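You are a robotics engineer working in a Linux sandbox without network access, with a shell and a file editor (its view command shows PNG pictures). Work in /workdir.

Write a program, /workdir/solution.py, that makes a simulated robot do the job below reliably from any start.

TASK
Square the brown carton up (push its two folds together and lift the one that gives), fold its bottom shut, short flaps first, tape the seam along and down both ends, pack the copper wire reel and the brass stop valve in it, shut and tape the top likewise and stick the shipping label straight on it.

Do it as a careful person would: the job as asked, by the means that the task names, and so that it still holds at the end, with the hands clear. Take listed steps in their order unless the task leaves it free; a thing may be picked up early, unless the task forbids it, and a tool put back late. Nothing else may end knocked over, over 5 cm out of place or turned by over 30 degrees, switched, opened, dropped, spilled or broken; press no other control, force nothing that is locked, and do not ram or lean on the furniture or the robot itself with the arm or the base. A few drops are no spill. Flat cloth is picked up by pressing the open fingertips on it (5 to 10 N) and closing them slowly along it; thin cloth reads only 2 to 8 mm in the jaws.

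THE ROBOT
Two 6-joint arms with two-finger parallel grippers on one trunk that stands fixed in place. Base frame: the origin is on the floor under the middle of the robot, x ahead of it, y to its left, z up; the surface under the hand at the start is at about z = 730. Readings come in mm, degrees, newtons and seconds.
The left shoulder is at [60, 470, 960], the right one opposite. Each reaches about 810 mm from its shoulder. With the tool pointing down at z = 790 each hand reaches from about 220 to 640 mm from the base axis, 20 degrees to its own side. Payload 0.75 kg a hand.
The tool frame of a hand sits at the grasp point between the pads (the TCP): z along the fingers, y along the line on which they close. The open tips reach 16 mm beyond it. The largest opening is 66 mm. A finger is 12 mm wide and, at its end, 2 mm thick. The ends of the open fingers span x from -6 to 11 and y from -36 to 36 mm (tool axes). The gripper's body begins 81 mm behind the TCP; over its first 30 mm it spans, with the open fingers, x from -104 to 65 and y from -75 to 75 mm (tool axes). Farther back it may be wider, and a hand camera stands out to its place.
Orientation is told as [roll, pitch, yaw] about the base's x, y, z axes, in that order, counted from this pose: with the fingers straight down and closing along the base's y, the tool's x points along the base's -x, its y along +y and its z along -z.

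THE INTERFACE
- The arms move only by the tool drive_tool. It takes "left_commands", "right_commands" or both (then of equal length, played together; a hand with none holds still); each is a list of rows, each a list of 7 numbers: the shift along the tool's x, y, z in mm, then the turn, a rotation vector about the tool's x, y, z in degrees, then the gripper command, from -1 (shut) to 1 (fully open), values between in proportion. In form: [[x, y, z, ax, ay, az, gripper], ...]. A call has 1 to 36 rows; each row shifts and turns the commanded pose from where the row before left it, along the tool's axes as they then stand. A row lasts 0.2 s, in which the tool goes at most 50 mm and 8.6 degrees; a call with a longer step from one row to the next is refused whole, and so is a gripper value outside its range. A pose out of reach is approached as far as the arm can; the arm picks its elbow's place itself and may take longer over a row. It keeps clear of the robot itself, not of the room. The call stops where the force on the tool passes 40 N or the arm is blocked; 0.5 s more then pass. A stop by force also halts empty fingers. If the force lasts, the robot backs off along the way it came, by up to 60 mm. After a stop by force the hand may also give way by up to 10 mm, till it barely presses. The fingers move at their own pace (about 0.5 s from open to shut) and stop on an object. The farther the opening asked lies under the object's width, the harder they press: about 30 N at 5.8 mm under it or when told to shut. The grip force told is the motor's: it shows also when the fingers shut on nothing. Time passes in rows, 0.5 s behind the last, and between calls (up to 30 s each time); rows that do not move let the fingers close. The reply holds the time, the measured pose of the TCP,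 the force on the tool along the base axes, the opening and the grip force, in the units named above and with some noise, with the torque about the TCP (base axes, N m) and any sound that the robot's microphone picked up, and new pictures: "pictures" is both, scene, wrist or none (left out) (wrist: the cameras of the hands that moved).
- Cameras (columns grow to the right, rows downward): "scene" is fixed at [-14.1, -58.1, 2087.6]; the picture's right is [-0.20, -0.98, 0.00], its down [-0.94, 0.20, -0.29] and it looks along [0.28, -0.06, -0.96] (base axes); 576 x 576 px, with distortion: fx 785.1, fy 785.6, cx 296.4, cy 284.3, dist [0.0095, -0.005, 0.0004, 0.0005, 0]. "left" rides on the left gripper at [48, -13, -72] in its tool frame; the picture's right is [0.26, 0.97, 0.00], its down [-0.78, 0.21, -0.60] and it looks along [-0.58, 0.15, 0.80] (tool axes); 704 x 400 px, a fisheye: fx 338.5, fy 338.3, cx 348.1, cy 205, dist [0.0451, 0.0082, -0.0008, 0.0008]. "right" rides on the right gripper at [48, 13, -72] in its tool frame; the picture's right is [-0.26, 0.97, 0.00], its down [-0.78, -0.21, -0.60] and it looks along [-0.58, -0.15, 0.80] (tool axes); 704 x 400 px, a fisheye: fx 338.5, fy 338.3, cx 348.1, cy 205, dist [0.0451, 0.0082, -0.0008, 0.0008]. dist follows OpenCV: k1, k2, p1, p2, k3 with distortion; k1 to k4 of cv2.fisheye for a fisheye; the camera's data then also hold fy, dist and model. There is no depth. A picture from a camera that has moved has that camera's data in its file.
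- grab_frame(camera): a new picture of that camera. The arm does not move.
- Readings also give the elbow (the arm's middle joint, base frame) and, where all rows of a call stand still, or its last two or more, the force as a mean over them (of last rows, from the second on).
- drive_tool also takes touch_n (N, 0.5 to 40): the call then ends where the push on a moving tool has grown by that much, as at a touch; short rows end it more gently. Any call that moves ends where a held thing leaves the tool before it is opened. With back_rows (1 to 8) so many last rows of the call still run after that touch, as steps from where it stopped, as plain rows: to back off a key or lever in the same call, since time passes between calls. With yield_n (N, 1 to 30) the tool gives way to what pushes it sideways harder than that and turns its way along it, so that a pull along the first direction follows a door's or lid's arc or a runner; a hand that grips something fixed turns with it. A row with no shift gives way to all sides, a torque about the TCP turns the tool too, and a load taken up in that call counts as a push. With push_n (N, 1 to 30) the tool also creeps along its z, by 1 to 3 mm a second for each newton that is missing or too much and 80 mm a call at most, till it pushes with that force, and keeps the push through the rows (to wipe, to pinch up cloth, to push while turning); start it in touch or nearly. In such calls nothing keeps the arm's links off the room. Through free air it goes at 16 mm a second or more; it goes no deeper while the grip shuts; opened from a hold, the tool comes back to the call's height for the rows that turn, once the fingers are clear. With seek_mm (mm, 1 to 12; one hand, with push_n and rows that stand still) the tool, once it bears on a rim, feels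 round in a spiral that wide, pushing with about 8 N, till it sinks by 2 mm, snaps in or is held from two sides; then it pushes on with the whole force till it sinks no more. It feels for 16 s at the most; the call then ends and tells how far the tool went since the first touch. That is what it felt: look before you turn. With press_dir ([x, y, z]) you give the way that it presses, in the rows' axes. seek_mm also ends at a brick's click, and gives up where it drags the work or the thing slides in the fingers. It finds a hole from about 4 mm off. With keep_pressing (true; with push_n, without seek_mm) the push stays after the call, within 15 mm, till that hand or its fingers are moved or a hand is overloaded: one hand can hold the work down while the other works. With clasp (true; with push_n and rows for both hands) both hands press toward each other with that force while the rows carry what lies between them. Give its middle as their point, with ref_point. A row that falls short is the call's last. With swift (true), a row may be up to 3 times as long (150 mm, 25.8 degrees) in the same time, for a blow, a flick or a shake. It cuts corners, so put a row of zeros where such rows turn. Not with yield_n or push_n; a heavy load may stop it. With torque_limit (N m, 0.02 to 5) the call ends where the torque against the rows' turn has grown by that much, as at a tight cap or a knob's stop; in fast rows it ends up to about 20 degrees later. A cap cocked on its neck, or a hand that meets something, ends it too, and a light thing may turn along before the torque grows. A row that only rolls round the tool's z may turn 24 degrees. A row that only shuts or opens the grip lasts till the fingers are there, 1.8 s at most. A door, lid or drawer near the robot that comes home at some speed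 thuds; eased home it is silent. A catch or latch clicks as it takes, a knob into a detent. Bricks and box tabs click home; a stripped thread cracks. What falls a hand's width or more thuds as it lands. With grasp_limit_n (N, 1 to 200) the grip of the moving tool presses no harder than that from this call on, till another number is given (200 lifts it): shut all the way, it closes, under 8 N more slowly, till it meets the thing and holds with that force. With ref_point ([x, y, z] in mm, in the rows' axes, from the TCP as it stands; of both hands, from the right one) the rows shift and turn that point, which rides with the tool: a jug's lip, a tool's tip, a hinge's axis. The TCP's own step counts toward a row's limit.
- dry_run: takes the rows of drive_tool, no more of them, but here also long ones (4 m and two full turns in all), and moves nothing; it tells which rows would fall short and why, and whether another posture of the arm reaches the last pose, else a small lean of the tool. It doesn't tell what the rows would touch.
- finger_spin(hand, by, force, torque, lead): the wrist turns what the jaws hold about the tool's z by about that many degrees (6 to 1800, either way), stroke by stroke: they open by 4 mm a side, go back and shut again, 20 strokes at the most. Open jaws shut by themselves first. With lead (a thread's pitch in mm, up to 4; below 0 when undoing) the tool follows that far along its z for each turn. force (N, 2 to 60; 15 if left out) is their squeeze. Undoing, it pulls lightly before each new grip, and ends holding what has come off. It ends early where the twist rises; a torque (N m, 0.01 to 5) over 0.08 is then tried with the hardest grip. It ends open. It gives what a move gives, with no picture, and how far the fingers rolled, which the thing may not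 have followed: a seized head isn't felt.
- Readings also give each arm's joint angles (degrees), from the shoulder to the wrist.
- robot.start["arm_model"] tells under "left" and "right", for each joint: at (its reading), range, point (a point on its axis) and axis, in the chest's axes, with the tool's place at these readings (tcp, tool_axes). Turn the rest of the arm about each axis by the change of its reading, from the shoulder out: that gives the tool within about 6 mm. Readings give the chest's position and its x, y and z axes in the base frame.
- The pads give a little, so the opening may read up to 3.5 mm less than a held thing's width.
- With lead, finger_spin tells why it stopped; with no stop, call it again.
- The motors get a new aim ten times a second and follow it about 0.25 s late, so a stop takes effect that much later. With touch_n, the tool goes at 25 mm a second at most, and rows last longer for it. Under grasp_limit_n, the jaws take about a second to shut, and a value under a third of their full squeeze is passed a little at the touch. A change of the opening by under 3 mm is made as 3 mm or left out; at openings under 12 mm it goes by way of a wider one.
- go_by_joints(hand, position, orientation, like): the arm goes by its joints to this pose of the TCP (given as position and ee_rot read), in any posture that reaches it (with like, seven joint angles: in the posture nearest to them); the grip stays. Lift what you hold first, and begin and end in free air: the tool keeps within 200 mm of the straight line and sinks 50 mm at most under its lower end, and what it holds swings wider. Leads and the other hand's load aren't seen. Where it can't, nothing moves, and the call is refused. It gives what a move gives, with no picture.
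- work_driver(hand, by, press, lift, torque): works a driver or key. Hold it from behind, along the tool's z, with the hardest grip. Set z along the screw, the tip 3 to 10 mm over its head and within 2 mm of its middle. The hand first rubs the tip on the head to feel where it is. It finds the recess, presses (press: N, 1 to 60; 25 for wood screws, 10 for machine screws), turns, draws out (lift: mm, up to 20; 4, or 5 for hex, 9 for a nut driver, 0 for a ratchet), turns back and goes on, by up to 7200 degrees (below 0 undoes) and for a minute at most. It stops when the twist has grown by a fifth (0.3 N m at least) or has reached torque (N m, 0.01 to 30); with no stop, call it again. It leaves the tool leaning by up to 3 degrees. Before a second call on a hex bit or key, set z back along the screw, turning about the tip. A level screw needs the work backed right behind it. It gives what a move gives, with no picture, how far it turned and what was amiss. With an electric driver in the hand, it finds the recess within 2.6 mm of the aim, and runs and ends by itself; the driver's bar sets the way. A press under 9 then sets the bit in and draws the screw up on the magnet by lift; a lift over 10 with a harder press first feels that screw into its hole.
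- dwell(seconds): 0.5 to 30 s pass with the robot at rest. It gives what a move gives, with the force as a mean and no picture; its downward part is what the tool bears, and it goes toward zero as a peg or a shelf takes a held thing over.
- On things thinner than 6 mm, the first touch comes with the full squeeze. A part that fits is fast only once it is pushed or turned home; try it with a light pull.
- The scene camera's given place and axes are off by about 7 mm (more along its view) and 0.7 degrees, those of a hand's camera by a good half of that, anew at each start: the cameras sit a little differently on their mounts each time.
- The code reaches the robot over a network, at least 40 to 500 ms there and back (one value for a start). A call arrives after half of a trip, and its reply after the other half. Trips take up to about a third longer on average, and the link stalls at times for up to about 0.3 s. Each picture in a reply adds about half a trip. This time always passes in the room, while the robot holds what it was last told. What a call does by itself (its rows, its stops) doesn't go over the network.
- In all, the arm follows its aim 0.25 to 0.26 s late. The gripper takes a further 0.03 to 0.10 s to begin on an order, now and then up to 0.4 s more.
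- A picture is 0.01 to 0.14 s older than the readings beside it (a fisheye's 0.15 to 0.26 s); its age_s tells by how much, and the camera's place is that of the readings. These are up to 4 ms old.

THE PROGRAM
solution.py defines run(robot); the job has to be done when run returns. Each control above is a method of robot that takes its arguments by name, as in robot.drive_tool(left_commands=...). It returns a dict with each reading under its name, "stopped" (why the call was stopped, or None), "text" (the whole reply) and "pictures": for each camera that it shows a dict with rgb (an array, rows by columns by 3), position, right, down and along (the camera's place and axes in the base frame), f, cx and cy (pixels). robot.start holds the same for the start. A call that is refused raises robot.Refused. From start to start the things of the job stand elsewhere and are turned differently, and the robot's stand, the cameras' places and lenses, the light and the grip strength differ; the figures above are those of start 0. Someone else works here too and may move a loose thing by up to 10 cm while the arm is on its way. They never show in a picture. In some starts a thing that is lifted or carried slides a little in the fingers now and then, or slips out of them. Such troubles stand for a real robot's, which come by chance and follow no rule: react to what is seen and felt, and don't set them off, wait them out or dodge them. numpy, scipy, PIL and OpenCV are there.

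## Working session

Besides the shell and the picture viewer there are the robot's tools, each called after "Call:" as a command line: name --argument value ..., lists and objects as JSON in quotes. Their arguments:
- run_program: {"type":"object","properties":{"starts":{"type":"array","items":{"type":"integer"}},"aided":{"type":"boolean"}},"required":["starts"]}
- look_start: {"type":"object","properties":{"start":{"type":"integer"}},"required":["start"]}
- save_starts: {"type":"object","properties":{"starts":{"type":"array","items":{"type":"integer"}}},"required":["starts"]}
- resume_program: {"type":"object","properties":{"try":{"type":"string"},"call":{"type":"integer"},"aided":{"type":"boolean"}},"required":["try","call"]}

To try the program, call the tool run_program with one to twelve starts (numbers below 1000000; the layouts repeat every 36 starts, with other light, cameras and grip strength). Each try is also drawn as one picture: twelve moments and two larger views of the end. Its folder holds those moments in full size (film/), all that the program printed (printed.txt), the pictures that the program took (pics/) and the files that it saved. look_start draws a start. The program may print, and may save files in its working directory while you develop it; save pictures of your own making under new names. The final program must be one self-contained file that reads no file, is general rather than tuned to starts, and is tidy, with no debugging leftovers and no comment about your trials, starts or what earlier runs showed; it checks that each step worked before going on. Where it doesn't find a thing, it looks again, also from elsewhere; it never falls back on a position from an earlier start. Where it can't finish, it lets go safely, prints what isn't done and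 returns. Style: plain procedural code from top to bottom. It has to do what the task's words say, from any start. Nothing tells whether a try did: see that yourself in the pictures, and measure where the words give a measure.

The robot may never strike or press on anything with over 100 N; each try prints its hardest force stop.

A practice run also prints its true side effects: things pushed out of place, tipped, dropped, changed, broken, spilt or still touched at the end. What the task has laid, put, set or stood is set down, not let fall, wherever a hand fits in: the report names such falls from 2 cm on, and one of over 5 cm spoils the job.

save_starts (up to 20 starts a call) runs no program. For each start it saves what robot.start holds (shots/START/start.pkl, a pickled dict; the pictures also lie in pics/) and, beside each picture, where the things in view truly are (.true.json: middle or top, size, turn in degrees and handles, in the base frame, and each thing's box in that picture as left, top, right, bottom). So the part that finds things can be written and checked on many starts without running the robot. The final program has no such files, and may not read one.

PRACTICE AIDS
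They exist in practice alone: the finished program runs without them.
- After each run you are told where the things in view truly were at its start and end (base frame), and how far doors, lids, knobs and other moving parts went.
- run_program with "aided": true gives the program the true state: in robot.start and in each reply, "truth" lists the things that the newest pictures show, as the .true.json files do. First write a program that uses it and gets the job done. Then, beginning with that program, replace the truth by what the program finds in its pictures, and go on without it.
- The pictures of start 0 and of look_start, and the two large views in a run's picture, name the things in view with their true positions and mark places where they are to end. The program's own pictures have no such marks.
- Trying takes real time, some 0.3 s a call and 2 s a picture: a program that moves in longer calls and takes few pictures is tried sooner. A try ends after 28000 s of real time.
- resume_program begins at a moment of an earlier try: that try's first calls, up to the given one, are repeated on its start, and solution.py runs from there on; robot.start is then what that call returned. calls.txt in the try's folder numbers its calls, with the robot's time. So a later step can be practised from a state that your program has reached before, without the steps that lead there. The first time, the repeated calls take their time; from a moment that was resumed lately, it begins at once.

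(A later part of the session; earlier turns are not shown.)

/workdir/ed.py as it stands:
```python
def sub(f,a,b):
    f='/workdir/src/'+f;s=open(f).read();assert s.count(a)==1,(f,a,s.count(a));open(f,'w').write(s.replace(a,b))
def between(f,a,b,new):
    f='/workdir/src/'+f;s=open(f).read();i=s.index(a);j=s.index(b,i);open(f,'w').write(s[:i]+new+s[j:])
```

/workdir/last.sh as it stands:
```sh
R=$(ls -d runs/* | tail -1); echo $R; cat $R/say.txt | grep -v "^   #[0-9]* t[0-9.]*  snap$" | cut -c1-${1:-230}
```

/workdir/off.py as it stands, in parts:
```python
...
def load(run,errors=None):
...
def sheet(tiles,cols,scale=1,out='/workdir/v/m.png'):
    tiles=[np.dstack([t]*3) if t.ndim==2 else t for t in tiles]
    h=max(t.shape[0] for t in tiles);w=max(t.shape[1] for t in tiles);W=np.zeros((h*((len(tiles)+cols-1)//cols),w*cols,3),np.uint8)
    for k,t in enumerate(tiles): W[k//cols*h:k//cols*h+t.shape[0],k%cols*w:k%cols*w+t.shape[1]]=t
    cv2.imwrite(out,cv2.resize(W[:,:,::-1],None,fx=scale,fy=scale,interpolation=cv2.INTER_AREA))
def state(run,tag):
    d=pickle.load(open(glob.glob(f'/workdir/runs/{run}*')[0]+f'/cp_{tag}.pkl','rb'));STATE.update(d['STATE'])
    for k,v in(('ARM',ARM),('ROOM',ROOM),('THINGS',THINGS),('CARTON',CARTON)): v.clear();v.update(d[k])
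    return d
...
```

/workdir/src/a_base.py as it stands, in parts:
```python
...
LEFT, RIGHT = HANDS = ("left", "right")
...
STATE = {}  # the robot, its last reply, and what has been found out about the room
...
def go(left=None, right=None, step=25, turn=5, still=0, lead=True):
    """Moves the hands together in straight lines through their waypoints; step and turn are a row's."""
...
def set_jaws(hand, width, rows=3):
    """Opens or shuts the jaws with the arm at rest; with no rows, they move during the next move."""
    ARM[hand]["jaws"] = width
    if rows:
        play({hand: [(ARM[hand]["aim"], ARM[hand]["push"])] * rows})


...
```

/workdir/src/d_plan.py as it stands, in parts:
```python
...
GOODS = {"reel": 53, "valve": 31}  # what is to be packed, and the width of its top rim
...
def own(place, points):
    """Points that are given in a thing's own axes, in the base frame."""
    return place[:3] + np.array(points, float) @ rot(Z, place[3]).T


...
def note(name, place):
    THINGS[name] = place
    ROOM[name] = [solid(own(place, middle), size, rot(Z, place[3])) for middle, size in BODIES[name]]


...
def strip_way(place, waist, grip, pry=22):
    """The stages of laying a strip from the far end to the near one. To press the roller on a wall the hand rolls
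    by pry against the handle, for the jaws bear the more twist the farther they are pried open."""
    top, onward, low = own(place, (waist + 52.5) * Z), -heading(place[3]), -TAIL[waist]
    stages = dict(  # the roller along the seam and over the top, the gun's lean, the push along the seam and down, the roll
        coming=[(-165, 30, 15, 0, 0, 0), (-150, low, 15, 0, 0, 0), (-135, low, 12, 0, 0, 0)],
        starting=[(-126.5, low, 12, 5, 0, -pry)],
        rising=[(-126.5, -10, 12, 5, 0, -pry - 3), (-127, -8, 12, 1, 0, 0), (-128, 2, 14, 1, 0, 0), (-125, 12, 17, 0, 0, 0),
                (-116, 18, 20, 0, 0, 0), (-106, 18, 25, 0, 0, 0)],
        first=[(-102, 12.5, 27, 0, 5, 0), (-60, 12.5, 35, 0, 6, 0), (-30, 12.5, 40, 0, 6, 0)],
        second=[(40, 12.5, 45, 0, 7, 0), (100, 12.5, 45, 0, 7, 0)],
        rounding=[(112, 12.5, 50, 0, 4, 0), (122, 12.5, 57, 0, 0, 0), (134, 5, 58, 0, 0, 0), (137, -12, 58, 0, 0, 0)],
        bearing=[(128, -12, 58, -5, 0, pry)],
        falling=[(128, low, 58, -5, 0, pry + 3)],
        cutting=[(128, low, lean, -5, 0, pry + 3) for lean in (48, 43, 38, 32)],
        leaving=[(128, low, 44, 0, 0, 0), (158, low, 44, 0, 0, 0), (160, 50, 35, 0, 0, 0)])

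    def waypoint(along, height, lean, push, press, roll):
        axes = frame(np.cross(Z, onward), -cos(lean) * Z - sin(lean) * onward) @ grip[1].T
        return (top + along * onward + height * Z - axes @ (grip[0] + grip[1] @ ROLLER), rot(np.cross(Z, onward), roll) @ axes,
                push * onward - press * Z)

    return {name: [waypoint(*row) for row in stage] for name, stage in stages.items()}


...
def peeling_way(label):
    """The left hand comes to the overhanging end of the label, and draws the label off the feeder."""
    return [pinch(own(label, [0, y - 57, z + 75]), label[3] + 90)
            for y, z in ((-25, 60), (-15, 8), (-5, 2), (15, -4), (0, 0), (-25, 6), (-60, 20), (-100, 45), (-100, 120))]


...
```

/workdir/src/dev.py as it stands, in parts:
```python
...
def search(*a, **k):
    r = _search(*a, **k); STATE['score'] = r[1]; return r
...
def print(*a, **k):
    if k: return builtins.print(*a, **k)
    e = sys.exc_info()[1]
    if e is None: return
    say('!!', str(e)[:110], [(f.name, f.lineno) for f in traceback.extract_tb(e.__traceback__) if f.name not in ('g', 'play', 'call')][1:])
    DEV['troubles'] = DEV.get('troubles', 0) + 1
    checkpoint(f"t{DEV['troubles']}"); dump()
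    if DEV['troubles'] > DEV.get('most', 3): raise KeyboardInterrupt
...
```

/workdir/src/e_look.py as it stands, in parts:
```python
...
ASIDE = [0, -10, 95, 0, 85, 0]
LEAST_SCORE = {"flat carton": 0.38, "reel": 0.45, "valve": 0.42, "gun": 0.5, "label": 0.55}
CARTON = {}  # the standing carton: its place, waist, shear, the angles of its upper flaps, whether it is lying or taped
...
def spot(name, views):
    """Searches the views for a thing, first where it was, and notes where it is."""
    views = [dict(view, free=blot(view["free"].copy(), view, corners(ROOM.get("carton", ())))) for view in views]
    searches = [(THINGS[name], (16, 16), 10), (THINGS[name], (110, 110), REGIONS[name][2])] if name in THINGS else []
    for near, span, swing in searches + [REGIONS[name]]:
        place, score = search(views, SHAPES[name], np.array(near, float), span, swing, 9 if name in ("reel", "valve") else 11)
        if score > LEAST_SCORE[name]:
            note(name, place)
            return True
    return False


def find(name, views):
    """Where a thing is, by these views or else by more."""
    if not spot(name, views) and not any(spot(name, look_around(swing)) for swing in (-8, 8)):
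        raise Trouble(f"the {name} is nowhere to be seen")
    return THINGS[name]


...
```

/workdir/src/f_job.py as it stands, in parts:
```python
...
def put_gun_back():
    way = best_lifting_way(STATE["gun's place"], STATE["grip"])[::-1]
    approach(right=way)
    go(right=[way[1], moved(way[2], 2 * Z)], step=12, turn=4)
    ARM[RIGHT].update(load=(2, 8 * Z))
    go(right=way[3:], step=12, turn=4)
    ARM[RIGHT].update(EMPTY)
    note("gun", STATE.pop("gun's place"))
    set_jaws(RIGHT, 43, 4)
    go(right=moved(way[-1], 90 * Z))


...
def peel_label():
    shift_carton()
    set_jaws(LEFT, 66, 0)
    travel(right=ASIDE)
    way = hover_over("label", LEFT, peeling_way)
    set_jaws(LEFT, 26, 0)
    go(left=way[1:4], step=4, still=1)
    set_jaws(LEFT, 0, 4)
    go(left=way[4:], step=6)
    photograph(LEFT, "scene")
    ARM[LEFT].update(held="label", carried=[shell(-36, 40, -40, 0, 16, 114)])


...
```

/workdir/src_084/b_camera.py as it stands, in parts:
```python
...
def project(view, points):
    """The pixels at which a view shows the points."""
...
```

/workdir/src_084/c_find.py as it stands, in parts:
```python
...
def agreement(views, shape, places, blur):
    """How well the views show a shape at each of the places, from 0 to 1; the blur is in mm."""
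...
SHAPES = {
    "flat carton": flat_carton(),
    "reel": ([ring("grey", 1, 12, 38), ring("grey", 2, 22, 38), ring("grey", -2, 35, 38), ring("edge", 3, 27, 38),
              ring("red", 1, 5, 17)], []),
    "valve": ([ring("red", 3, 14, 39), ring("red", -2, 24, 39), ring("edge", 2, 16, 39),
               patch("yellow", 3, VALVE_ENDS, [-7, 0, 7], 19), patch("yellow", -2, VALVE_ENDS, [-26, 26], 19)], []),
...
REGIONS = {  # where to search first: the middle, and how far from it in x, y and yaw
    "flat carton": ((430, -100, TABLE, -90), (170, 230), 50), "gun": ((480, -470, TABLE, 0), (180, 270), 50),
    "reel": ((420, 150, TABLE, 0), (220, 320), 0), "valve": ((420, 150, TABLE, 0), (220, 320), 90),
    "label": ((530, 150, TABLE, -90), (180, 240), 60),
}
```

```bash
cd /workdir; export OMP_NUM_THREADS=1 OPENBLAS_NUM_THREADS=1; cat t17.py; python3 t17.py 091 358 386 | cut -c1-200;  python3 t17.py 091 608 623 | cut -c1-200
```

```text
"""t17.py RUN A B: roller (by kinematics) and true gun in the true carton's axes"""
exec(open('/workdir/off.py').read())
run=glob.glob(f'/workdir/runs/{sys.argv[1]}*')[0];D=pickle.load(open(run+'/log.pkl','rb'));reset()
cps=sorted(pickle.load(open(f,'rb'))['moves'] for f in glob.glob(run+'/cp_*.pkl'));first=cps[0] if cps and cps[0]>2 else 0
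tr=dict(min((pickle.load(open(f,'rb')) for f in glob.glob(run+'/cp_*.pkl')),key=lambda d:d['moves'])['truth']);tr={k:dict(v,n=-1) for k,v in tr.items()}
for i,r in enumerate(D['log']):
    n=i+first
    for t in r.get('truth') or []: tr[t['name'].replace('brown carton ','')]=dict(t,n=n)
    if not int(sys.argv[2])<=n<=int(sys.argv[3]) or r['control'] in('grab_frame','start'): continue
    STATE['reply']=r
    for h in HANDS: ARM[h].update(r['arm'][h])
    c=r['carton'];pl=c['place'];R=rot(Z,pl[3]);top=own(pl,(c['waist']+52.5)*Z)
    p,ax=forward(RIGHT,joints(RIGHT));pt=ARM[RIGHT]['point'];pa,aa=aimed(RIGHT)
    G=ax@GUN_GRIP[1];lean=np.degrees(np.arctan2((R.T@G[:,0])[0],-G[2,0]));g=tr.get('red tape gun',{'n':-1})
    O=(np.array(tr['brown carton']['centre'])+tr['back wall']['centre'])/2
    q=joints(RIGHT);a=ARM[RIGHT];qc=inverse(RIGHT,a['command'],read_joints(RIGHT),SHOULDER[RIGHT])+a['offset']+droop(RIGHT,q)[0];J=lever(RIGHT,q,pt)
    band=droop(RIGHT,q)[1];W=1/(band*STIFFNESS+0.03);F=np.linalg.lstsq(J*W[:,None],STIFFNESS*(qc-q)*W,rcond=None)[0]
    print(f"#{n} aim{((pa+aa@pt-top)@R).round()} is{((p+ax@pt-top)@R)} F{(ARM[RIGHT]['push']@R).round()[[0,2]]} F6 {STIFFNESS[5]*(qc-q)[5]:.2f}/{(J@R[:,0])[5]:.3f} T{np.array(r['right_ft_torque'])@ax[:,2]:.2f} ax{np.degrees((R.T@G[:,2])[[0,2]]).round()} lean{lean:.0f} w{opening(RIGHT)} box{((O-pl[:3])@R)[:2].round()}",'gun',((np.array(g['centre'])-p)@ax).round() if g['n']==n else '-',r.get('heard') or '')
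#361 aim[165.   0.  30.] is[164.2   4.   33.7] F[0. 0.] F6 0.01/-0.180 T0.08 ax[ 0. -1.] lean15 w21.8 box[-5. -2.] gun [-35.  13.   3.] 
#362 aim[135.  -0. -44.] is[134.9   2.5 -44.6] F[0. 0.] F6 0.01/-0.180 T0.09 ax[-0. -1.] lean12 w21.8 box[-5. -2.] gun [-35.  13.   3.] 
#363 aim[127.  -0. -44.] is[119.    3.  -45.1] F[-5.  0.] F6 0.68/-0.180 T-0.47 ax[ 1. -1.] lean11 w22.1 box[-5. -2.] gun [-34.  15.   3.] 
#364 aim[117.  -0. -44.] is[108.6   3.2 -44. ] F[-5.  0.] F6 0.79/-0.180 T-0.52 ax[ 0. -1.] lean8 w23.0 box[-5. -2.] gun [-34.  17.   3.] 
#365 aim[108.  -0. -43.] is[ 98.8   3.1 -43. ] F[-5.  0.] F6 0.75/-0.179 T-0.54 ax[ 1. -1.] lean4 w23.8 box[-5. -2.] gun [-34.  20.   4.] 
#366 aim[ 98.  -0. -42.] is[ 91.3   3.4 -41.8] F[-5.  0.] F6 0.87/-0.178 T-0.61 ax[ 0. -1.] lean2 w24.4 box[-5. -2.] gun [-34.  21.   4.] rip
#367 aim[ 89.  -0. -41.] is[ 84.4   3.2 -40.3] F[-5.  0.] F6 1.00/-0.177 T-0.69 ax[ 0. -1.] lean-0 w25.2 box[-5. -2.] gun [-33.  22.   4.] 
#368 aim[ 80.  -0. -39.] is[ 76.4   2.4 -38.3] F[-5.  0.] F6 1.03/-0.175 T-0.79 ax[ 0. -1.] lean-3 w25.8 box[-5. -2.] gun [-34.  23.   5.] 
#369 aim[106.   0.  18.] is[105.5   1.4  18. ] F[0. 0.] F6 -0.15/-0.175 T0.18 ax[-0. -0.] lean24 w21.8 box[-5. -2.] gun [-41.  14.   5.] rip
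#370 aim[106.   0.  18.] is[105.6   1.4  18.2] F[0. 0.] F6 -0.13/-0.175 T0.18 ax[-0. -0.] lean24 w21.8 box[-5. -2.] gun [-42.  14.   5.] 
#371 aim[30. -0. 13.] is[32.3 -1.3  8.8] F[ 0. -6.] F6 0.53/-0.157 T-0.35 ax[-0.  0.] lean40 w22.7 box[-5. -2.] gun [-40.  19.   6.] rip, rip, rip, rip
#372 aim[30. -0. 13.] is[31.5 -1.1  8.9] F[ 0. -6.] F6 0.53/-0.157 T-0.35 ax[-0.  0.] lean40 w22.7 box[-5. -4.] gun [-40.  19.   6.] 
#373 aim[-100.    0.   13.] is[-101.7   -2.6    6.6] F[ 0. -7.] F6 0.59/-0.151 T-0.38 ax[-0.  1.] lean44 w22.7 box[-5. -4.] gun [-39.  20.   6.] rip, rip, rip, rip
#374 aim[-100.    0.   13.] is[-102.5   -3.4    6.7] F[ 0. -7.] F6 0.61/-0.151 T-0.38 ax[-0.  1.] lean44 w22.7 box[-5. -4.] gun [-39.  20.   6.] 
#375 aim[-137.   -0.  -12.] is[-137.9    1.2  -11.6] F[0. 0.] F6 -0.22/-0.124 T0.35 ax[-0. -0.] lean57 w21.8 box[-5. -4.] gun [-41.  16.   6.] 
#376 aim[-128.   -0.  -12.] is[-118.1   -3.8   -9. ] F[5. 0.] F6 -0.45/-0.121 T0.60 ax[-2. -1.] lean58 w23.0 box[-5. -4.] gun [-44.  10.   6.] 
#377 aim[-122.   -0.   -5.] is[-111.9   -3.5   -2.7] F[5. 0.] F6 -0.47/-0.114 T0.65 ax[-2. -1.] lean61 w24.1 box[-5. -4.] gun [-45.   8.   6.] 
#378 aim[-116.   -0.    3.] is[-108.    -2.7    2.6] F[5. 0.] F6 -0.57/-0.108 T0.72 ax[-2. -1.] lean64 w24.6 box[-5. -4.] gun [-46.   6.   6.] 
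#379 aim[-111.   -0.   10.] is[-103.3   -2.8    8.8] F[5. 0.] F6 -0.65/-0.102 T0.77 ax[-2. -1.] lean66 w25.5 box[-5. -4.] gun [-46.   4.   6.] 
#380 aim[-105.   -0.   18.] is[-99.   -3.4  14.6] F[5. 0.] F6 -0.72/-0.096 T0.84 ax[-2. -0.] lean69 w26.3 box[-5. -4.] gun [-47.   1.   6.] 
#381 aim[-101.   -0.   26.] is[-96.4  -3.   19.7] F[5. 0.] F6 -0.87/-0.090 T0.94 ax[-2. -0.] lean71 w27.2 box[-5. -4.] gun [-48.  -0.   6.] snap, rip
#382 aim[-97.  -0.   3.] is[-94.2  -4.   -3.8] F[5. 0.] F6 -1.02/-0.084 T1.05 ax[-2. -0.] lean73 w28.0 box[-5. -4.] gun [-48.  -2.   6.] rip, snap, rip
#383 aim[-89.   0.  -3.] is[-84.5  -1.1  -4.9] F[5. 0.] F6 -0.58/-0.104 T0.89 ax[-1. -0.] lean65 w28.3 box[-5. -4.] gun [-48.  -4.   6.] 
#384 aim[-86.   0.  -7.] is[-81.9  -0.1  -5.5] F[5. 0.] F6 -0.47/-0.115 T0.83 ax[-1. -0.] lean61 w28.3 box[-5. -4.] gun [-48.  -5.   5.] snap
#385 aim[-160.   -0.   50.] is[-159.     2.2   50.2] F[0. 0.] F6 0.14/-0.164 T0.18 ax[ 0. -0.] lean35 w24.4 box[-5. -4.] gun [-51.   4.   6.] 
#386 aim[-160.   -0.   50.] is[-157.6    2.    51.1] F[0. 0.] F6 0.12/-0.164 T0.15 ax[-0. -0.] lean35 w24.4 box[-5. -4.] gun [-52.   4.   6.] 
#608 aim[ 80.   0. -39.] is[ 77.4   2.5 -37.1] F[-5.  0.] F6 0.95/-0.175 T-0.80 ax[ 1. -1.] lean-3 w25.8 box[-5. -1.] gun [-33.  24.   5.] 
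#609 aim[106.  -0.  18.] is[105.6   1.7  18.2] F[0. 0.] F6 -0.25/-0.175 T0.18 ax[-0. -0.] lean24 w21.8 box[-5. -1.] gun [-40.  13.   6.] 
#610 aim[106.  -0.  18.] is[105.4   1.8  18.4] F[0. 0.] F6 -0.24/-0.175 T0.20 ax[-0. -0.] lean24 w21.8 box[-5. -1.] gun [-41.  13.   6.] 
#611 aim[30. -0. 12.] is[33.8 -1.2 14.3] F[ 0. -6.] F6 0.62/-0.156 T-0.47 ax[-1. -0.] lean41 w21.8 box[-5. -1.] gun [-39.  15.   7.] rip, rip, rip, rip
#612 aim[30. -0. 12.] is[32.1 -0.5 13.7] F[ 0. -6.] F6 0.65/-0.156 T-0.42 ax[-1. -0.] lean41 w22.1 box[-6. -3.] gun [-39.  16.   6.] 
#613 aim[-100.    0.   12.] is[-101.9   -0.2    9. ] F[ 0. -7.] F6 0.58/-0.151 T-0.40 ax[-0.  0.] lean44 w22.4 box[-6. -3.] gun [-37.  18.   8.] rip, rip, rip, rip
#614 aim[-100.    0.   12.] is[-102.2   -0.3    9. ] F[ 0. -7.] F6 0.61/-0.150 T-0.42 ax[-0.  0.] lean44 w22.4 box[-6. -3.] gun [-38.  18.   8.] 
#615 aim[-137.    0.  -12.] is[-138.2    0.5  -11.5] F[0. 0.] F6 -0.15/-0.124 T0.28 ax[-0. -1.] lean57 w21.8 box[-6. -3.] gun [-38.  15.   7.] rip
#616 aim[-128.   -0.  -12.] is[-118.    -2.6   -8.1] F[5. 0.] F6 -0.50/-0.121 T0.52 ax[-2. -1.] lean59 w23.0 box[-6. -3.] gun [-41.  11.   6.] rip
#617 aim[-122.   -0.   -5.] is[-111.4   -2.8   -0.7] F[5. 0.] F6 -0.48/-0.113 T0.62 ax[-2. -1.] lean62 w23.8 box[-6. -3.] gun [-42.   8.   6.] 
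#618 aim[-116.   -0.    3.] is[-107.6   -3.6    2.9] F[5. 0.] F6 -0.68/-0.108 T0.65 ax[-2. -0.] lean64 w24.4 box[-6. -3.] gun [-43.   7.   7.] 
#619 aim[-111.   -0.   10.] is[-103.5   -3.2    9.1] F[5. 0.] F6 -0.76/-0.102 T0.72 ax[-2. -0.] lean66 w25.2 box[-6. -3.] gun [-44.   5.   6.] 
#620 aim[-105.   -0.   18.] is[-99.9  -2.2  15.8] F[5. 0.] F6 -0.80/-0.096 T0.77 ax[-1. -0.] lean69 w26.0 box[-6. -3.] gun [-44.   3.   7.] 
#621 aim[-101.   -0.   26.] is[-96.7  -1.7  22. ] F[5. 0.] F6 -0.92/-0.090 T0.90 ax[-1. -0.] lean71 w26.9 box[-6. -3.] gun [-44.   1.   6.] rip
#622 aim[-97.   0.   3.] is[-97.   -1.5  -2.7] F[5. 0.] F6 -1.02/-0.083 T0.94 ax[-1. -0.] lean73 w27.2 box[-6. -3.] gun [-45.   0.   6.] rip, snap, rip
#623 aim[-89.  -0.  -3.] is[-85.7  -1.5  -3.4] F[5. 0.] F6 -0.59/-0.104 T0.85 ax[-1. -1.] lean65 w28.0 box[-5. -3.] gun [-45.  -2.   7.] 
```

```bash
cd /workdir; export OMP_NUM_THREADS=1 OPENBLAS_NUM_THREADS=1; cat src/c_find.py; cat t16.py
```

```text
# ---------------------------------------------------------------- finding things
# A shape is a list of marks (cue, weight, points, tangents) in the thing's own axes, and the solids that hide them.
# A place is (x, y, z, yaw).

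def sample(picture, pixels):
    flat = pixels.reshape(-1, 2).astype(np.float32)
    padded = np.resize(flat, (len(flat) // 1000 + 1, 1000, 2))
    values = cv2.remap(picture, padded, None, cv2.INTER_LINEAR)
    return values.reshape(-1, *picture.shape[2:])[:len(flat)].reshape(pixels.shape[:-1] + picture.shape[2:])


def brightness(view):
    return np.log(cv2.GaussianBlur(view["rgb"].astype(np.float32), (0, 0), 0.7) + 8)


def learn_colours(views):
    """Notes the table's colour in each camera; all colours are judged against it."""
    points = grid(np.arange(300, 640, 10), np.arange(-560, 300, 10), [TABLE])
    for camera in (*HANDS, "scene"):
        colours = [sample(brightness(view), project(view, points))[sample(view["free"], project(view, points)) > 0]
                   for view in views if view["camera"] == camera]
        STATE[camera + " colour"] = np.median(np.vstack(colours), 0)


def ramp(value, start, end):
    return np.clip((value - start) / (end - start), 0, 1)


def edge_map(view):
    """Thin edges, each as the cosine and sine of twice its direction."""
    gx, gy = (cv2.Sobel(brightness(view), cv2.CV_32F, k, 1 - k, scale=1 / 8) for k in (1, 0))
    twice = np.dstack([(gy * gy - gx * gx).mean(2), -2 * (gx * gy).mean(2)])
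    power = norm(twice) + 1e-12
    angle = np.arctan2(twice[..., 1], twice[..., 0]) / 2
    here, across = np.dstack(np.indices(power.shape)[::-1]), np.dstack([-np.sin(angle), np.cos(angle)])
    crest = (power >= sample(power, here + across)) & (power > sample(power, here - across)) & (view["free"] > 0)
    return twice * (crest / (power + 0.012**2))[..., None]


def cue_map(view, cue, blur):
    """How far each pixel shows a cue, blurred over so many pixels."""
    maps = view["maps"]
    if not maps:
        r, g, b = np.moveaxis(brightness(view) - STATE[view["camera"] + " colour"], -1, 0)
        grey, light = ramp(b - r, 0.2, 0.35), ramp((r + g + b) / 3, 0, 0.2)
        maps.update(red=ramp(r - g, 0.15, 0.35), yellow=ramp(g - b, 0.08, 0.22), grey=grey, white=grey * light,
                    dark=grey * (1 - light), edge=edge_map(view))
    if (cue, blur) not in maps:
        smooth = cv2.GaussianBlur(maps[cue].astype(np.float32), (0, 0), blur)
        maps[cue, blur] = np.tanh(3.5 * blur * smooth) if cue == "edge" else smooth
    return maps[cue, blur]


def hidden(points, eye, solids):
    covered = np.zeros(len(points), bool)
    for middle, axes, half in solids:
        start, way = (points - middle) @ axes, (eye - points) @ axes + 1e-9
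        bounds = np.sort([(0.4 - half - start) / way, (half - 0.4 - start) / way], axis=0)
        covered |= np.maximum(bounds[0].max(1), 0) < np.minimum(bounds[1].min(1), 1)
    return covered


def agreement(views, shape, places, blur):
    """How well the views show a shape at each of the places, from 0 to 1; the blur is in mm."""
    marks, solids = shape
    middle = places.mean(0)
    turns = Rotation.from_rotvec(places[:, 3:] * Z, degrees=True).as_matrix().transpose(0, 2, 1)
    sums = np.zeros((len(marks), 2, len(places)))
    for view in views:
        eye = (view["pose"][0] - middle[:3]) @ rot(Z, middle[3])
        for k, (cue, _, points, tangents) in enumerate(marks):
            seen = ~hidden(points, eye, solids)
            if not seen.any():
                continue
            spots = points[seen] @ turns + places[:, None, :3]
            pixels = project(view, spots)
            scale = view["f"] / norm(eye - points.mean(0))
            value = sample(cue_map(view, cue, 1.5 ** round(np.log(max(blur * scale, 1)) / np.log(1.5))), pixels)
            if tangents is not None:
                u, v = np.moveaxis(unit(project(view, spots + tangents[seen] @ turns) - pixels + 1e-9), -1, 0)
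                value = value[..., 0] * (u * u - v * v) + value[..., 1] * 2 * u * v
            weight = sample(view["free"], pixels) * scale / len(points)
            sums[k] += (weight * value).sum(1), weight.sum(1)
    weights = np.array([mark[1] for mark in marks])
    return weights @ (sums[:, 0] / (sums[:, 1] + 0.15)) / weights[weights > 0].sum()


def refine(views, shape, place, step, turn):
    """Climbs from a place to the best one near it, in ever finer steps."""
    while True:
        for _ in range(4):
            places = place + grid([0, -1, 1], [0, -1, 1], [0], [0, -1, 1]) * [step, step, 0, turn]
            scores = agreement(views, shape, places, step)
            place = places[scores.argmax()]
            if scores.argmax() == 0:
                break
        if step < 0.6:
            return place, scores.max()
        step, turn = step / 2, turn / 2


def search(views, shape, near, span, swing, step=8):
    """The best place for a shape within span (x, y) and swing of a given one, and its score."""
    turn = min(25, np.degrees(1.3 * step / max(norm(mark[2][:, :2]).max() for mark in shape[0])))
    steps = [np.arange(-(reach // k), reach // k + 1) * k for reach, k in zip([*span, swing], (step, step, turn))]
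    shifts = grid(steps[0], steps[1], [0], [0])
    places = [near + shifts + [0, 0, 0, yaw] for yaw in steps[2]]
    sparse = [(cue, weight, points[::3], None if tangents is None else tangents[::3])
              for cue, weight, points, tangents in shape[0]], shape[1]
    scores = np.hstack([agreement(views, sparse, batch, step / 2) for batch in places])
    places, found = np.vstack(places), []
    for _ in range(3):
        best = places[scores.argmax()]
        found.append(refine(views, shape, best, step / 2, turn / 2 * (swing > 0)))
        scores[norm((places - best) * [1, 1, 0, step / turn]) < 2.5 * step] = -1
    return max(found, key=lambda pair: pair[1])


def patch(cue, weight, xs, ys, z):
    return cue, weight, grid(xs, ys, [z]), None


def ring(cue, weight, radius, z, middle=(0, 0)):
    angles = np.arange(0, 360, 15)
    tangents = heading(angles + 90) if cue == "edge" else None
    return cue, weight, radius * heading(angles) + [*middle, z], tangents


def lines(weight, segments, pitch=8):
    counts = [max(1, round(norm(np.subtract(b, a)) / pitch)) for a, b in segments]
    points = [np.linspace(a, b, 2 * n + 1)[1::2] for (a, b), n in zip(segments, counts)]
    return "edge", weight, np.vstack(points), np.repeat([unit(np.subtract(b, a)) for a, b in segments], counts, 0)


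def rectangle(x0, x1, y0, y1, z):
    corners = [(x0, y0, z), (x1, y0, z), (x1, y1, z), (x0, y1, z)]
    return list(zip(corners, corners[1:] + corners[:1]))


def flat_carton():
    """The flat carton: x from its left fold at -112 to its right one at 262."""
    cuts, creases = [((-112, -47, 6), (-112, 47, 6)), ((262, -51, 13), (262, 51, 13))], [((40, -47, 13), (40, 47, 13))]
    for s in (1, -1):
        for (x0, z0), (x1, z1), hinge in (((-108, 8), (38, 13), 47), ((43, 13), (258.5, 13), 51)):
            corners = [(x, s * y, z) for x, y, z in ((x0, hinge, z0), (x0, hinge + 76, z0), (x1, hinge + 76, z1),
                                                     (x1, hinge, z1))]
            cuts += zip(corners, corners[1:])
            creases.append((corners[0], corners[3]))
    return [lines(3, cuts), lines(1, creases)], []


LABEL_MARGIN = np.r_[-35:-31:2, 33:37:2]
VALVE_ENDS = np.r_[-33:-18:4, 21:36:4]
SHAPES = {
    "flat carton": flat_carton(),
    "reel": ([ring("grey", 1, 12, 38), ring("grey", 2, 22, 38), ring("grey", -2, 35, 38), ring("edge", 3, 27, 38),
              ring("red", 1, 5, 17)], []),
    "valve": ([ring("red", 3, 14, 39), ring("red", -2, 24, 39), ring("edge", 2, 16, 39),
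               patch("yellow", 3, VALVE_ENDS, [-7, 0, 7], 19), patch("yellow", -2, VALVE_ENDS, [-26, 26], 19)], []),
    "gun": ([ring("red", 2, 30, 53, (36, 8)), ring("yellow", 1, 46, 53, (36, 8)), ring("red", -1, 46, 53, (36, 8)),
             ring("edge", 2, 37.5, 53, (36, 8)), ring("edge", 1, 55, 53, (36, 8)), ring("edge", 1, 12.5, 53, (141, -51)),
             patch("red", 2, np.arange(-145, -30, 10), [-22, -13], 45), lines(1, rectangle(-152, -25, -27, -8, 44))], []),
    "label": ([patch("white", 2, LABEL_MARGIN, np.arange(-50, 55, 10), 75), lines(3, rectangle(-38, 38, -57, 57, 75)),
               patch("dark", 1, [-48, 48], np.arange(-15, 75, 8), 75), patch("dark", 1, np.arange(-40, 45, 8), [68], 75),
               patch("white", -1, np.arange(-40, 45, 8), [-66, 66], 75)], []),
}
REGIONS = {  # where to search first: the middle, and how far from it in x, y and yaw
    "flat carton": ((430, -100, TABLE, -90), (170, 230), 50), "gun": ((480, -470, TABLE, 0), (180, 270), 50),
    "reel": ((420, 150, TABLE, 0), (220, 320), 0), "valve": ((420, 150, TABLE, 0), (220, 320), 90),
    "label": ((530, 150, TABLE, -90), (180, 240), 60),
}
exec(open('/workdir/off.py').read())
run=sys.argv[1];d=state(run,sys.argv[2]);V,_=load(run,d['STATE']['errors']);a,b=int(sys.argv[3]),int(sys.argv[4])
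V=[v for v in V if a<=v['index']<=b];print([(v['index'],v['camera']) for v in V])
sheet([v['rgb'] if v['camera']!='scene' else cv2.resize(v['rgb'][130:380,80:520],(704,400)) for v in V],3,float(sys.argv[5]) if len(sys.argv)>5 else 0.7)
```

```bash
cd /workdir; export OMP_NUM_THREADS=1 OPENBLAS_NUM_THREADS=1; cat > t31.py <<'E'
exec(open('/workdir/off.py').read())
d=state('091','9');V,_=load('091_start3',d['STATE']['errors']);first=246
tiles=[]
for v in V:
    n=v['index']+first
    if 342<n<360 and v['camera']=='right' or 644<n<654:
        name='gun' if n<600 else 'label'
        near=np.array([467,-545,730,-8.]) if n<600 else np.array([564,100,730,-86.])
        pl,sc=search([v],SHAPES[name],near,(16,16),10,11)
        per=[round(agreement([v],([(m[0],1,*m[2:])],[]),pl[None],0.7)[0],2) for m in SHAPES[name][0]]
        print(n,v['camera'],pl,round(sc,2),np.array(per).tolist())
        im=v['rgb'].copy();im[v['free']==0]//=2
        for m in SHAPES[name][0]:
            for p in project(v,own(pl,m[2])): cv2.circle(im,tuple(int(x) for x in p),1,(0,255,0),-1)
        tiles.append(im)
sheet(tiles[:6],2,0.9)
E
python3 t31.py
```

```text
345 right [ 467.7 -544.7  730.    -8.3] 0.5 [0.12, 0.0, 0.0, 0.99, 0.86, 0.2, 0.75, 0.87]
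348 right [ 467.7 -544.3  730.    -8.2] 0.54 [0.46, 0.0, 0.0, 0.96, 0.79, 0.31, 0.58, 0.76]
351 right [ 467.3 -544.   730.    -8. ] 0.51 [0.15, 0.0, 0.0, 1.0, 0.85, 0.21, 0.77, 0.84]
354 right [ 455.  -549.8  730.   -14.5] 0.3 [0.0, 0.44, 0.13, 0.34, -0.14, 0.0, 0.83, 0.62]
359 right [ 456. -556.  730.  -13.] 0.0 [0.0, 0.0, 0.0, 0.0, 0.0, 0.0, 0.0, 0.0]
647 left [563.7  99.7 730.  -86.3] 0.74 [0.82, 0.66, 0.85, 0.81, 0.03]
650 left [563.7 100.3 730.  -87.2] 0.52 [0.87, 0.46, 0.72, 0.4, 0.33]
653 left [564.7  99.3 730.  -86. ] 0.73 [0.82, 0.66, 0.85, 0.77, 0.02]
```

View /workdir/v/m.png

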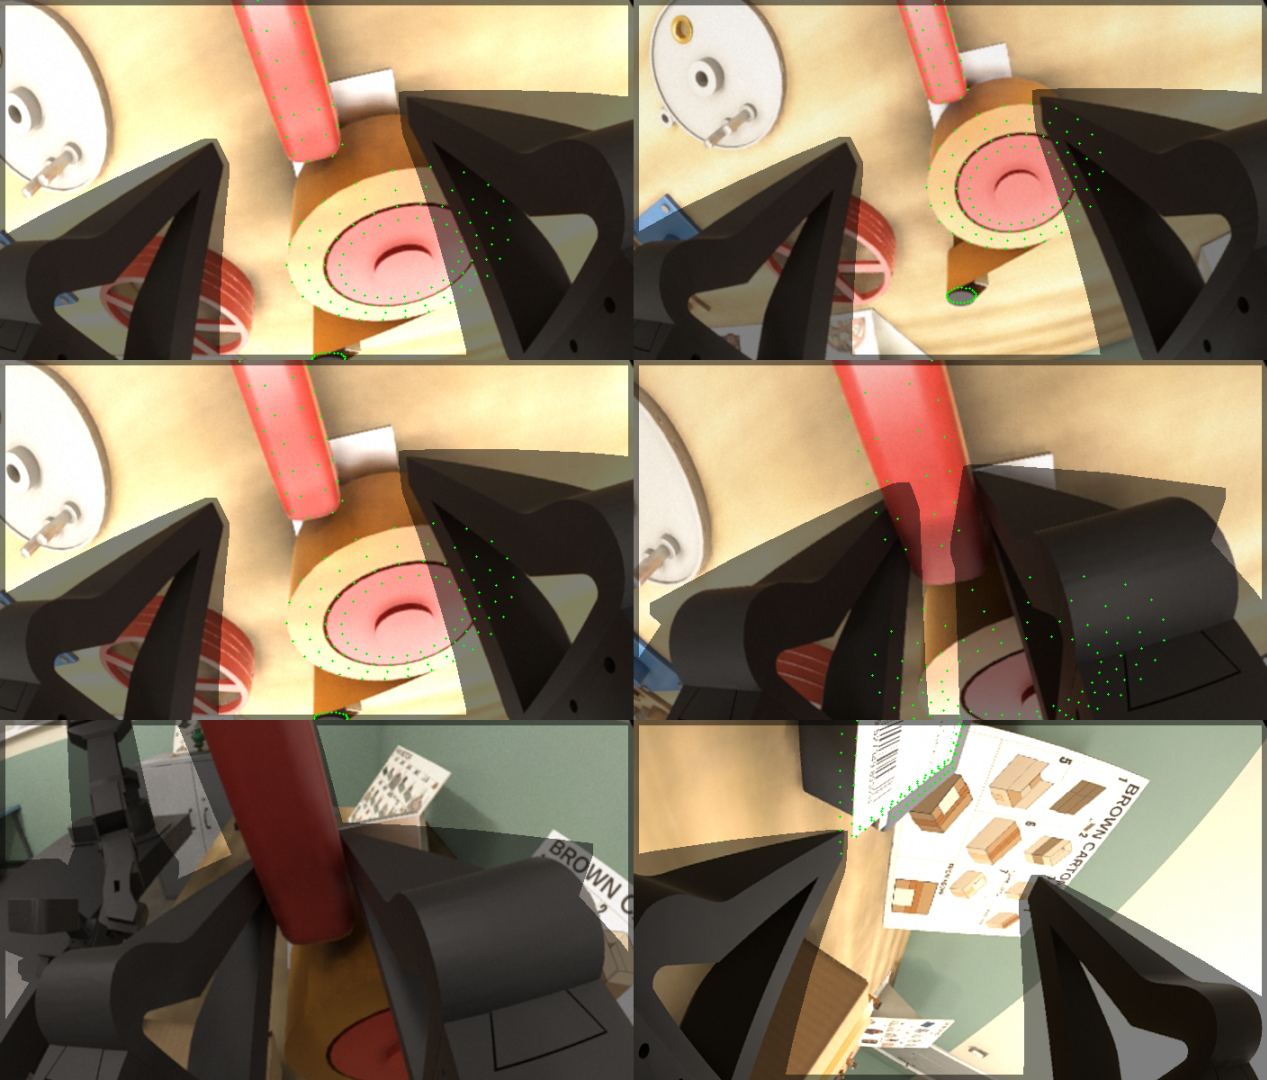

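```bash
cd /workdir; export OMP_NUM_THREADS=1 OPENBLAS_NUM_THREADS=1; python3 - <<'E'
from ed import *
between('e_look.py','''    for near, span, swing in searches + [REGIONS[name]]:''','''def find(name''','''    found = []
    for near, span, swing in searches + [REGIONS[name]]:
        found.append(search(views, SHAPES[name], np.array(near, float), span, swing, 9 if name in GOODS else 11))
        if found[-1][1] > LEAST_SCORE[name] + 0.12:
            break
    place, score = max(found, key=lambda pair: pair[1])
    STATE["score"] = score
    if score > LEAST_SCORE[name]:
        note(name, place)
    return score > LEAST_SCORE[name]


''')
sub('e_look.py','"flat carton": 0.38, "reel": 0.45, "valve": 0.42, "gun": 0.5, "label": 0.55','"flat carton": 0.33, "reel": 0.45, "valve": 0.42, "gun": 0.42, "label": 0.5')
sub('d_plan.py','''        rounding=[(112, 12.5, 50, 0, 4, 0), (122, 12.5, 57, 0, 0, 0), (134, 5, 58, 0, 0, 0), (137, -12, 58, 0, 0, 0)],''',
'''        rounding=[(116, 12.5, 48, 0, 7, 0), (125, 12.5, 57, 0, 0, 0), (134, 5, 58, 0, 0, 0), (137, -12, 58, 0, 0, 0)],''')
sub('d_plan.py','''        falling=[(128, low, 58, -5, 0, pry + 3)],
        cutting=[(128, low, lean, -5, 0, pry + 3) for lean in (48, 43, 38, 32)],''','''        falling=[(128, low + 4, 58, -5, 0, pry + 3)],
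        cutting=[(128, low + 4, lean, -5, 0, pry + 3) for lean in (48, 43, 38, 32)],''')
sub('d_plan.py','((-25, 60), (-15, 8), (-5, 2),','((-35, 110), (-25, 55), (-15, 8), (-5, 2),')
sub('f_job.py','''    go(left=way[1:4], step=4, still=1)
    set_jaws(LEFT, 0, 4)
    go(left=way[4:], step=6)''','''    go(left=way[2:5], step=4, still=1)
    set_jaws(LEFT, 0, 4)
    go(left=way[5:], step=6)''')
sub('f_job.py','''STATE.pop("gun's place"))''','''STATE["gun's place"])''')
E
grep -n "label" src/dev.py | cut -c1-120; python3 mk.py 091 9 most=0
```

```text
39:NAMES = {'flat carton': 'brown carton', 'gun': 'red tape gun', 'reel': 'copper wire reel', 'valve': 'brass stop valve
80:traced('stick_label', lambda r, *a: f"{STATE['label'][0].round(1).tolist()} sc {STATE['label'][1]:.2f} true {T('shipp
81:STEPS[-1] = (STEPS[-1][0], stick_label)
resume runs/091_start3 call 644
```

Call:
resume_program --try "091_start3" --call 644 --aided true

```text
start 3: the program ran to its end; ended at 1882 s after 28 calls; force stops 0; side effects: none; picture: runs/092_start3/film.png
truly, at the start (base frame, mm): brown carton middle [389.0, -171.0, 732.0], turned -86.0 degrees; copper wire reel middle [346.0, 140.0, 749.0], turned 105.0 degrees; brown carton inside top [344.0, -174.0, 808.0], turned -86.0 degrees; brass stop valve middle [481.0, 74.0, 750.0], turned -79.0 degrees; shipping label middle [561.0, 100.0, 805.0], turned -86.0 degrees; brown carton left wall middle [386.0, -135.0, 738.0], turned to 2.0 degrees (shut 90.0, open 0.0); brown carton left top flap middle [471.0, -130.0, 738.0], turned to 0.0 degrees (shut 90.0, open 0.0); brown carton front top flap middle [477.0, -165.0, 732.0], turned to 0.0 degrees (shut 90.0, open 0.0); brown carton back wall middle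 [399.0, -320.0, 741.0], turned to 178.0 degrees (shut 90.0, open 0.0); brown carton left bottom flap middle [302.0, -141.0, 738.0], turned to 0.0 degrees (shut 90.0, open 0.0); brown carton front bottom flap middle [300.0, -176.0, 732.0], turned to 0.0 degrees (shut 90.0, open 0.0); brown carton back top flap middle [487.0, -314.0, 741.0], turned to 0.0 degrees (shut 90.0, open 0.0); terminal block middle [357.0, 283.0, 748.0], turned -90.0 degrees; terminal cover middle [481.0, 286.0, 751.0], turned -90.0 degrees; brown carton back bottom flap middle [310.0, -326.0, 741.0], turned to 0.0 degrees (shut 90.0, open 0.0); shaft cap middle [419.0, 325.0, 746.0], turned -90.0 degrees
truly, at the end (base frame, mm): brown carton middle [383.0, -78.0, 782.0], turned 8.0 degrees; shipping label middle [390.0, -118.0, 835.0], turned -79.0 degrees; ball bearing middle [419.0, 435.0, 745.0], turned -90.0 degrees; ball bearing middle [357.0, 435.0, 745.0], turned -90.0 degrees; thumb nut middle [419.0, 380.0, 747.0], turned 90.0 degrees; thumb nut middle [357.0, 380.0, 747.0], turned 90.0 degrees; thumb nut middle [481.0, 380.0, 747.0], turned 90.0 degrees; shaft cap middle [419.0, 325.0, 746.0], turned -90.0 degrees; dust collar middle [543.0, 435.0, 744.0], turned -90.0 degrees; red tape gun middle [537.0, -542.0, 759.0], turned -9.0 degrees; motor parts board middle [450.0, 352.0, 735.0], turned -90.0 degrees; brown carton back top flap middle [398.0, -193.0, 833.0], turned to 90.2 degrees (shut 90.0, open 0.0); thumb nut middle [543.0, 380.0, 747.0], turned 90.0 degrees; capacitor middle [543.0, 325.0, 766.0], turned -90.0 degrees; brown carton back wall middle [404.0, -231.0, 782.0], turned to 89.9 degrees (shut 90.0, open 0.0); terminal cover middle [481.0, 286.0, 751.0],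 turned -90.0 degrees
truly, parts that move: brown carton left wall turns from 90 (shut) to 0 (open) degrees: 2 at the start, 2 to 90.1 on the way, 90.1 at the end; brown carton left top flap turns from 90 (shut) to 0 (open) degrees: 0 at the start, 0 to 148.8 on the way, 92.2 at the end; brown carton front top flap turns from 90 (shut) to 0 (open) degrees: 0 at the start, -25.3 to 90.8 on the way, 90.5 at the end; brown carton back wall turns from 90 (shut) to 0 (open) degrees: 178 at the start, 89.9 to 178 on the way, 89.9 at the end; brown carton left bottom flap turns from 90 (shut) to 0 (open) degrees: 0 at the start, 0 to 90 on the way, 89.7 at the end; brown carton front bottom flap turns from 90 (shut) to 0 (open) degrees: 0 at the start, 0 to 90.3 on the way, 90 at the end; brown carton back top flap turns from 90 (shut) to 0 (open) degrees: 0 at the start, -28.3 to 91.3 on the way, 90.2 at the end; brown carton back bottom flap turns from 90 (shut) to 0 (open) degrees: 0 at the start, 0 to 90.2 on the way, 90 at the end
```

```bash
cd /workdir; ./last.sh 200
```

```text
runs/092_start3
== 9 call 644 t1769.3
   spot label [565. 100. -86.] err [3.7, 0.2, 0.1] sc 0.73
   spot label [565.  99. -86.] err [3.7, -0.9, -0.5] sc 0.73
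!! moved #653 shipping label [563.0, 101.0, 810.0] -82.0 -> [436.0, 93.0, 901.0] -83.0 tilt 36 hand 62
== 10 call 655 t1798.4
   seen True [398.2, -153.7] yaw 8.1 sh 0 fl [90. 90. 90. 90.] sc 0.33 err [4.7, 0.8, 0.1] true sh -0 [93. 92. 90. 90.] z52
   stick_label #671 [-0.5, 6.5, 0.0, 3.4] sc 0.79 true [390.0, -118.0, 835.0] -79.0
== 11 call 672 t1881.5
```

View /workdir/runs/092_start3/film.png

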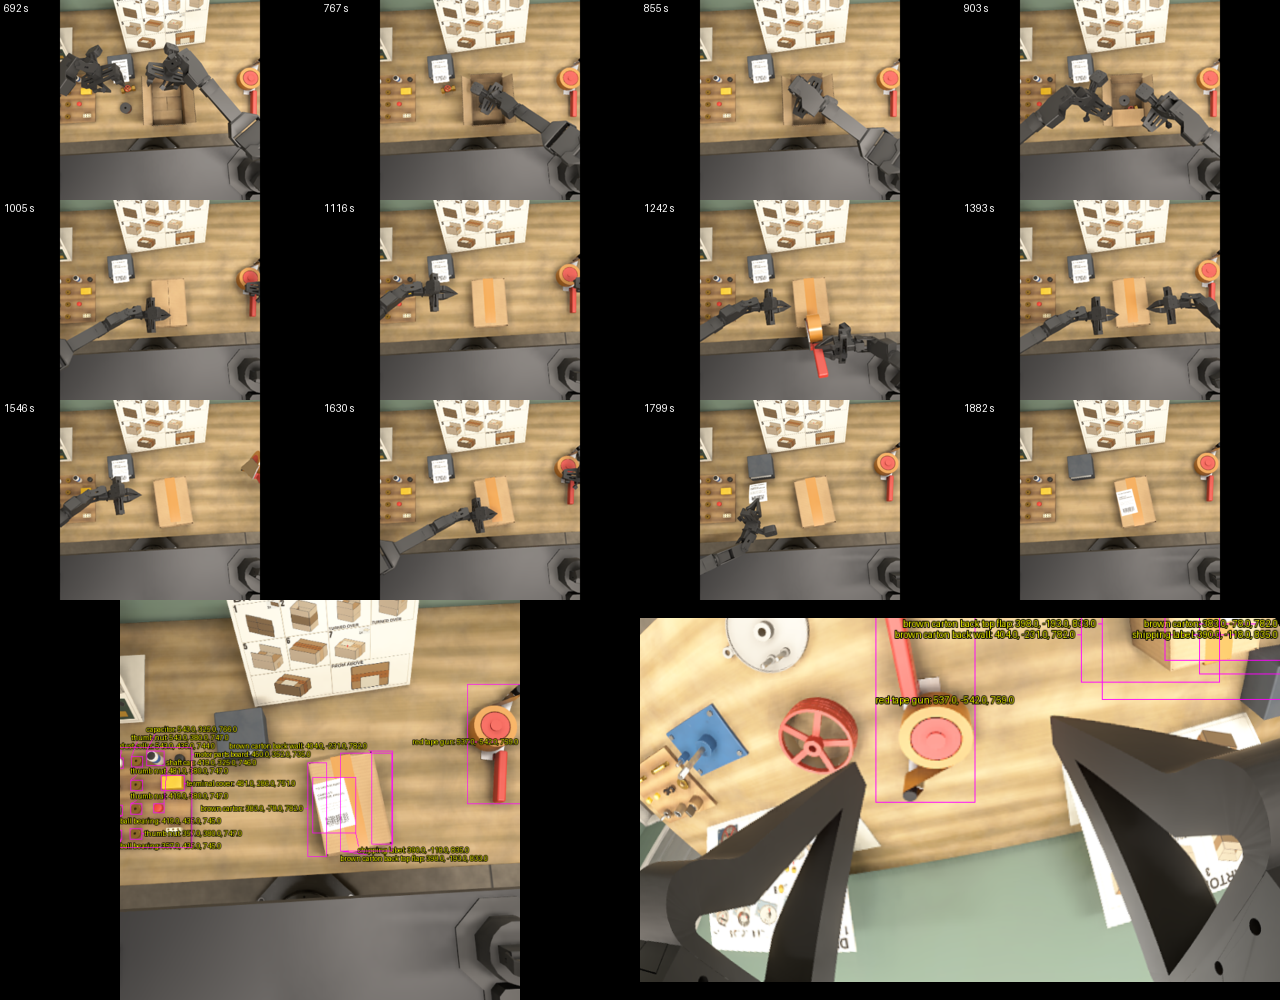

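```bash
cd /workdir; export OMP_NUM_THREADS=1 OPENBLAS_NUM_THREADS=1; python3 t27.py 092 "shipping label" 650 672 left | cut -c1-170; python3 t16.py 092_start3 11 0 40 0.6
```

```text
650 grab_frame None ([561.0, 100.0, 805.0], -86.0, 0)  
651 drive_tool 1788.6 l[499.  85. 806.] F[-4.  4.  3.] w25.8 ([561.0, 100.0, 805.0], -86.0, 0)  
652 drive_tool 1790.4 l[503.  82. 815.] F[-6.  4. 10.] w0.8 ([563.0, 101.0, 810.0], -82.0, 0)  
653 drive_tool 1798.4 l[384.  77. 932.] F[-1. -0. -5.] w0.3 ([436.0, 93.0, 901.0], -83.0, 36)  
654 grab_frame None ([436.0, 93.0, 901.0], -83.0, 36)  
655 grab_frame None ([436.0, 92.0, 901.0], -83.0, 36)  
656 drive_tool 1801.8 l[ 346. -134.  957.] F[-2. 13.  1.] w0.3 ([397.0, -119.0, 922.0], -80.0, 36)  
657 drive_tool 1808.4 l[ 332. -135.  852.] F[-3. 13.  4.] w0.3 ([391.0, -117.0, 842.0], -79.0, 1)  
658 drive_tool 1812.7 l[ 332. -136.  852.] F[-2. 10.  4.] w0.3 ([392.0, -118.0, 842.0], -79.0, 1)  
659 drive_tool 1819.4 l[ 332. -136.  852.] F[-1.  3.  2.] w0.3 ([392.0, -118.0, 842.0], -79.0, 0)  
660 drive_tool 1820.8 l[ 331. -136.  856.] F[  1. -10.  -5.] w10.1 ([391.0, -118.0, 841.0], -79.0, 0)  
661 drive_tool 1825.0 l[ 303. -139.  914.] F[-0. -2. -4.] w10.1 ([390.0, -118.0, 837.0], -79.0, 0)  
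662 drive_tool 1833.2 l[ 303. -140.  919.] F[ 0. -3. -3.] w10.1 ([390.0, -118.0, 835.0], -79.0, 1)  
663 drive_tool 1841.2 l[ 295. -143.  926.] F[-1. -4.  1.] w10.9 ([390.0, -118.0, 835.0], -79.0, 1)  
664 drive_tool 1849.3 l[ 303. -140.  928.] F[-1. -3. -1.] w10.1 ([390.0, -118.0, 835.0], -79.0, 0)  
665 drive_tool 1857.3 l[ 302. -140.  929.] F[-0. -2. -2.] w10.1 ([390.0, -118.0, 835.0], -79.0, 0)  
666 drive_tool 1863.9 l[ 302. -140.  929.] F[ 0. -2. -1.] w10.1 ([390.0, -118.0, 835.0], -79.0, 0)  
667 drive_tool 1870.8 l[351. -47. 989.] F[ 8. -9.  0.] w65.8 ([390.0, -118.0, 835.0], -79.0, 0)  
668 drive_tool 1873.9 l[351. -46. 989.] F[ 6. -8.  1.] w65.8 ([390.0, -118.0, 835.0], -79.0, 0)  
669 grab_frame None ([390.0, -118.0, 835.0], -79.0, 0)  
670 grab_frame None ([390.0, -118.0, 835.0], -79.0, 0)  
671 grab_frame None ([390.0, -118.0, 835.0], -79.0, 0)  
672 drive_tool 1881.5 l[ 404.  474. 1093.] F[7. 0. 3.] w65.8 ([390.0, -118.0, 835.0], -79.0, 0)  
[(3, 'left'), (6, 'left'), (10, 'left'), (11, 'scene'), (25, 'left'), (26, 'right'), (27, 'scene')]
```

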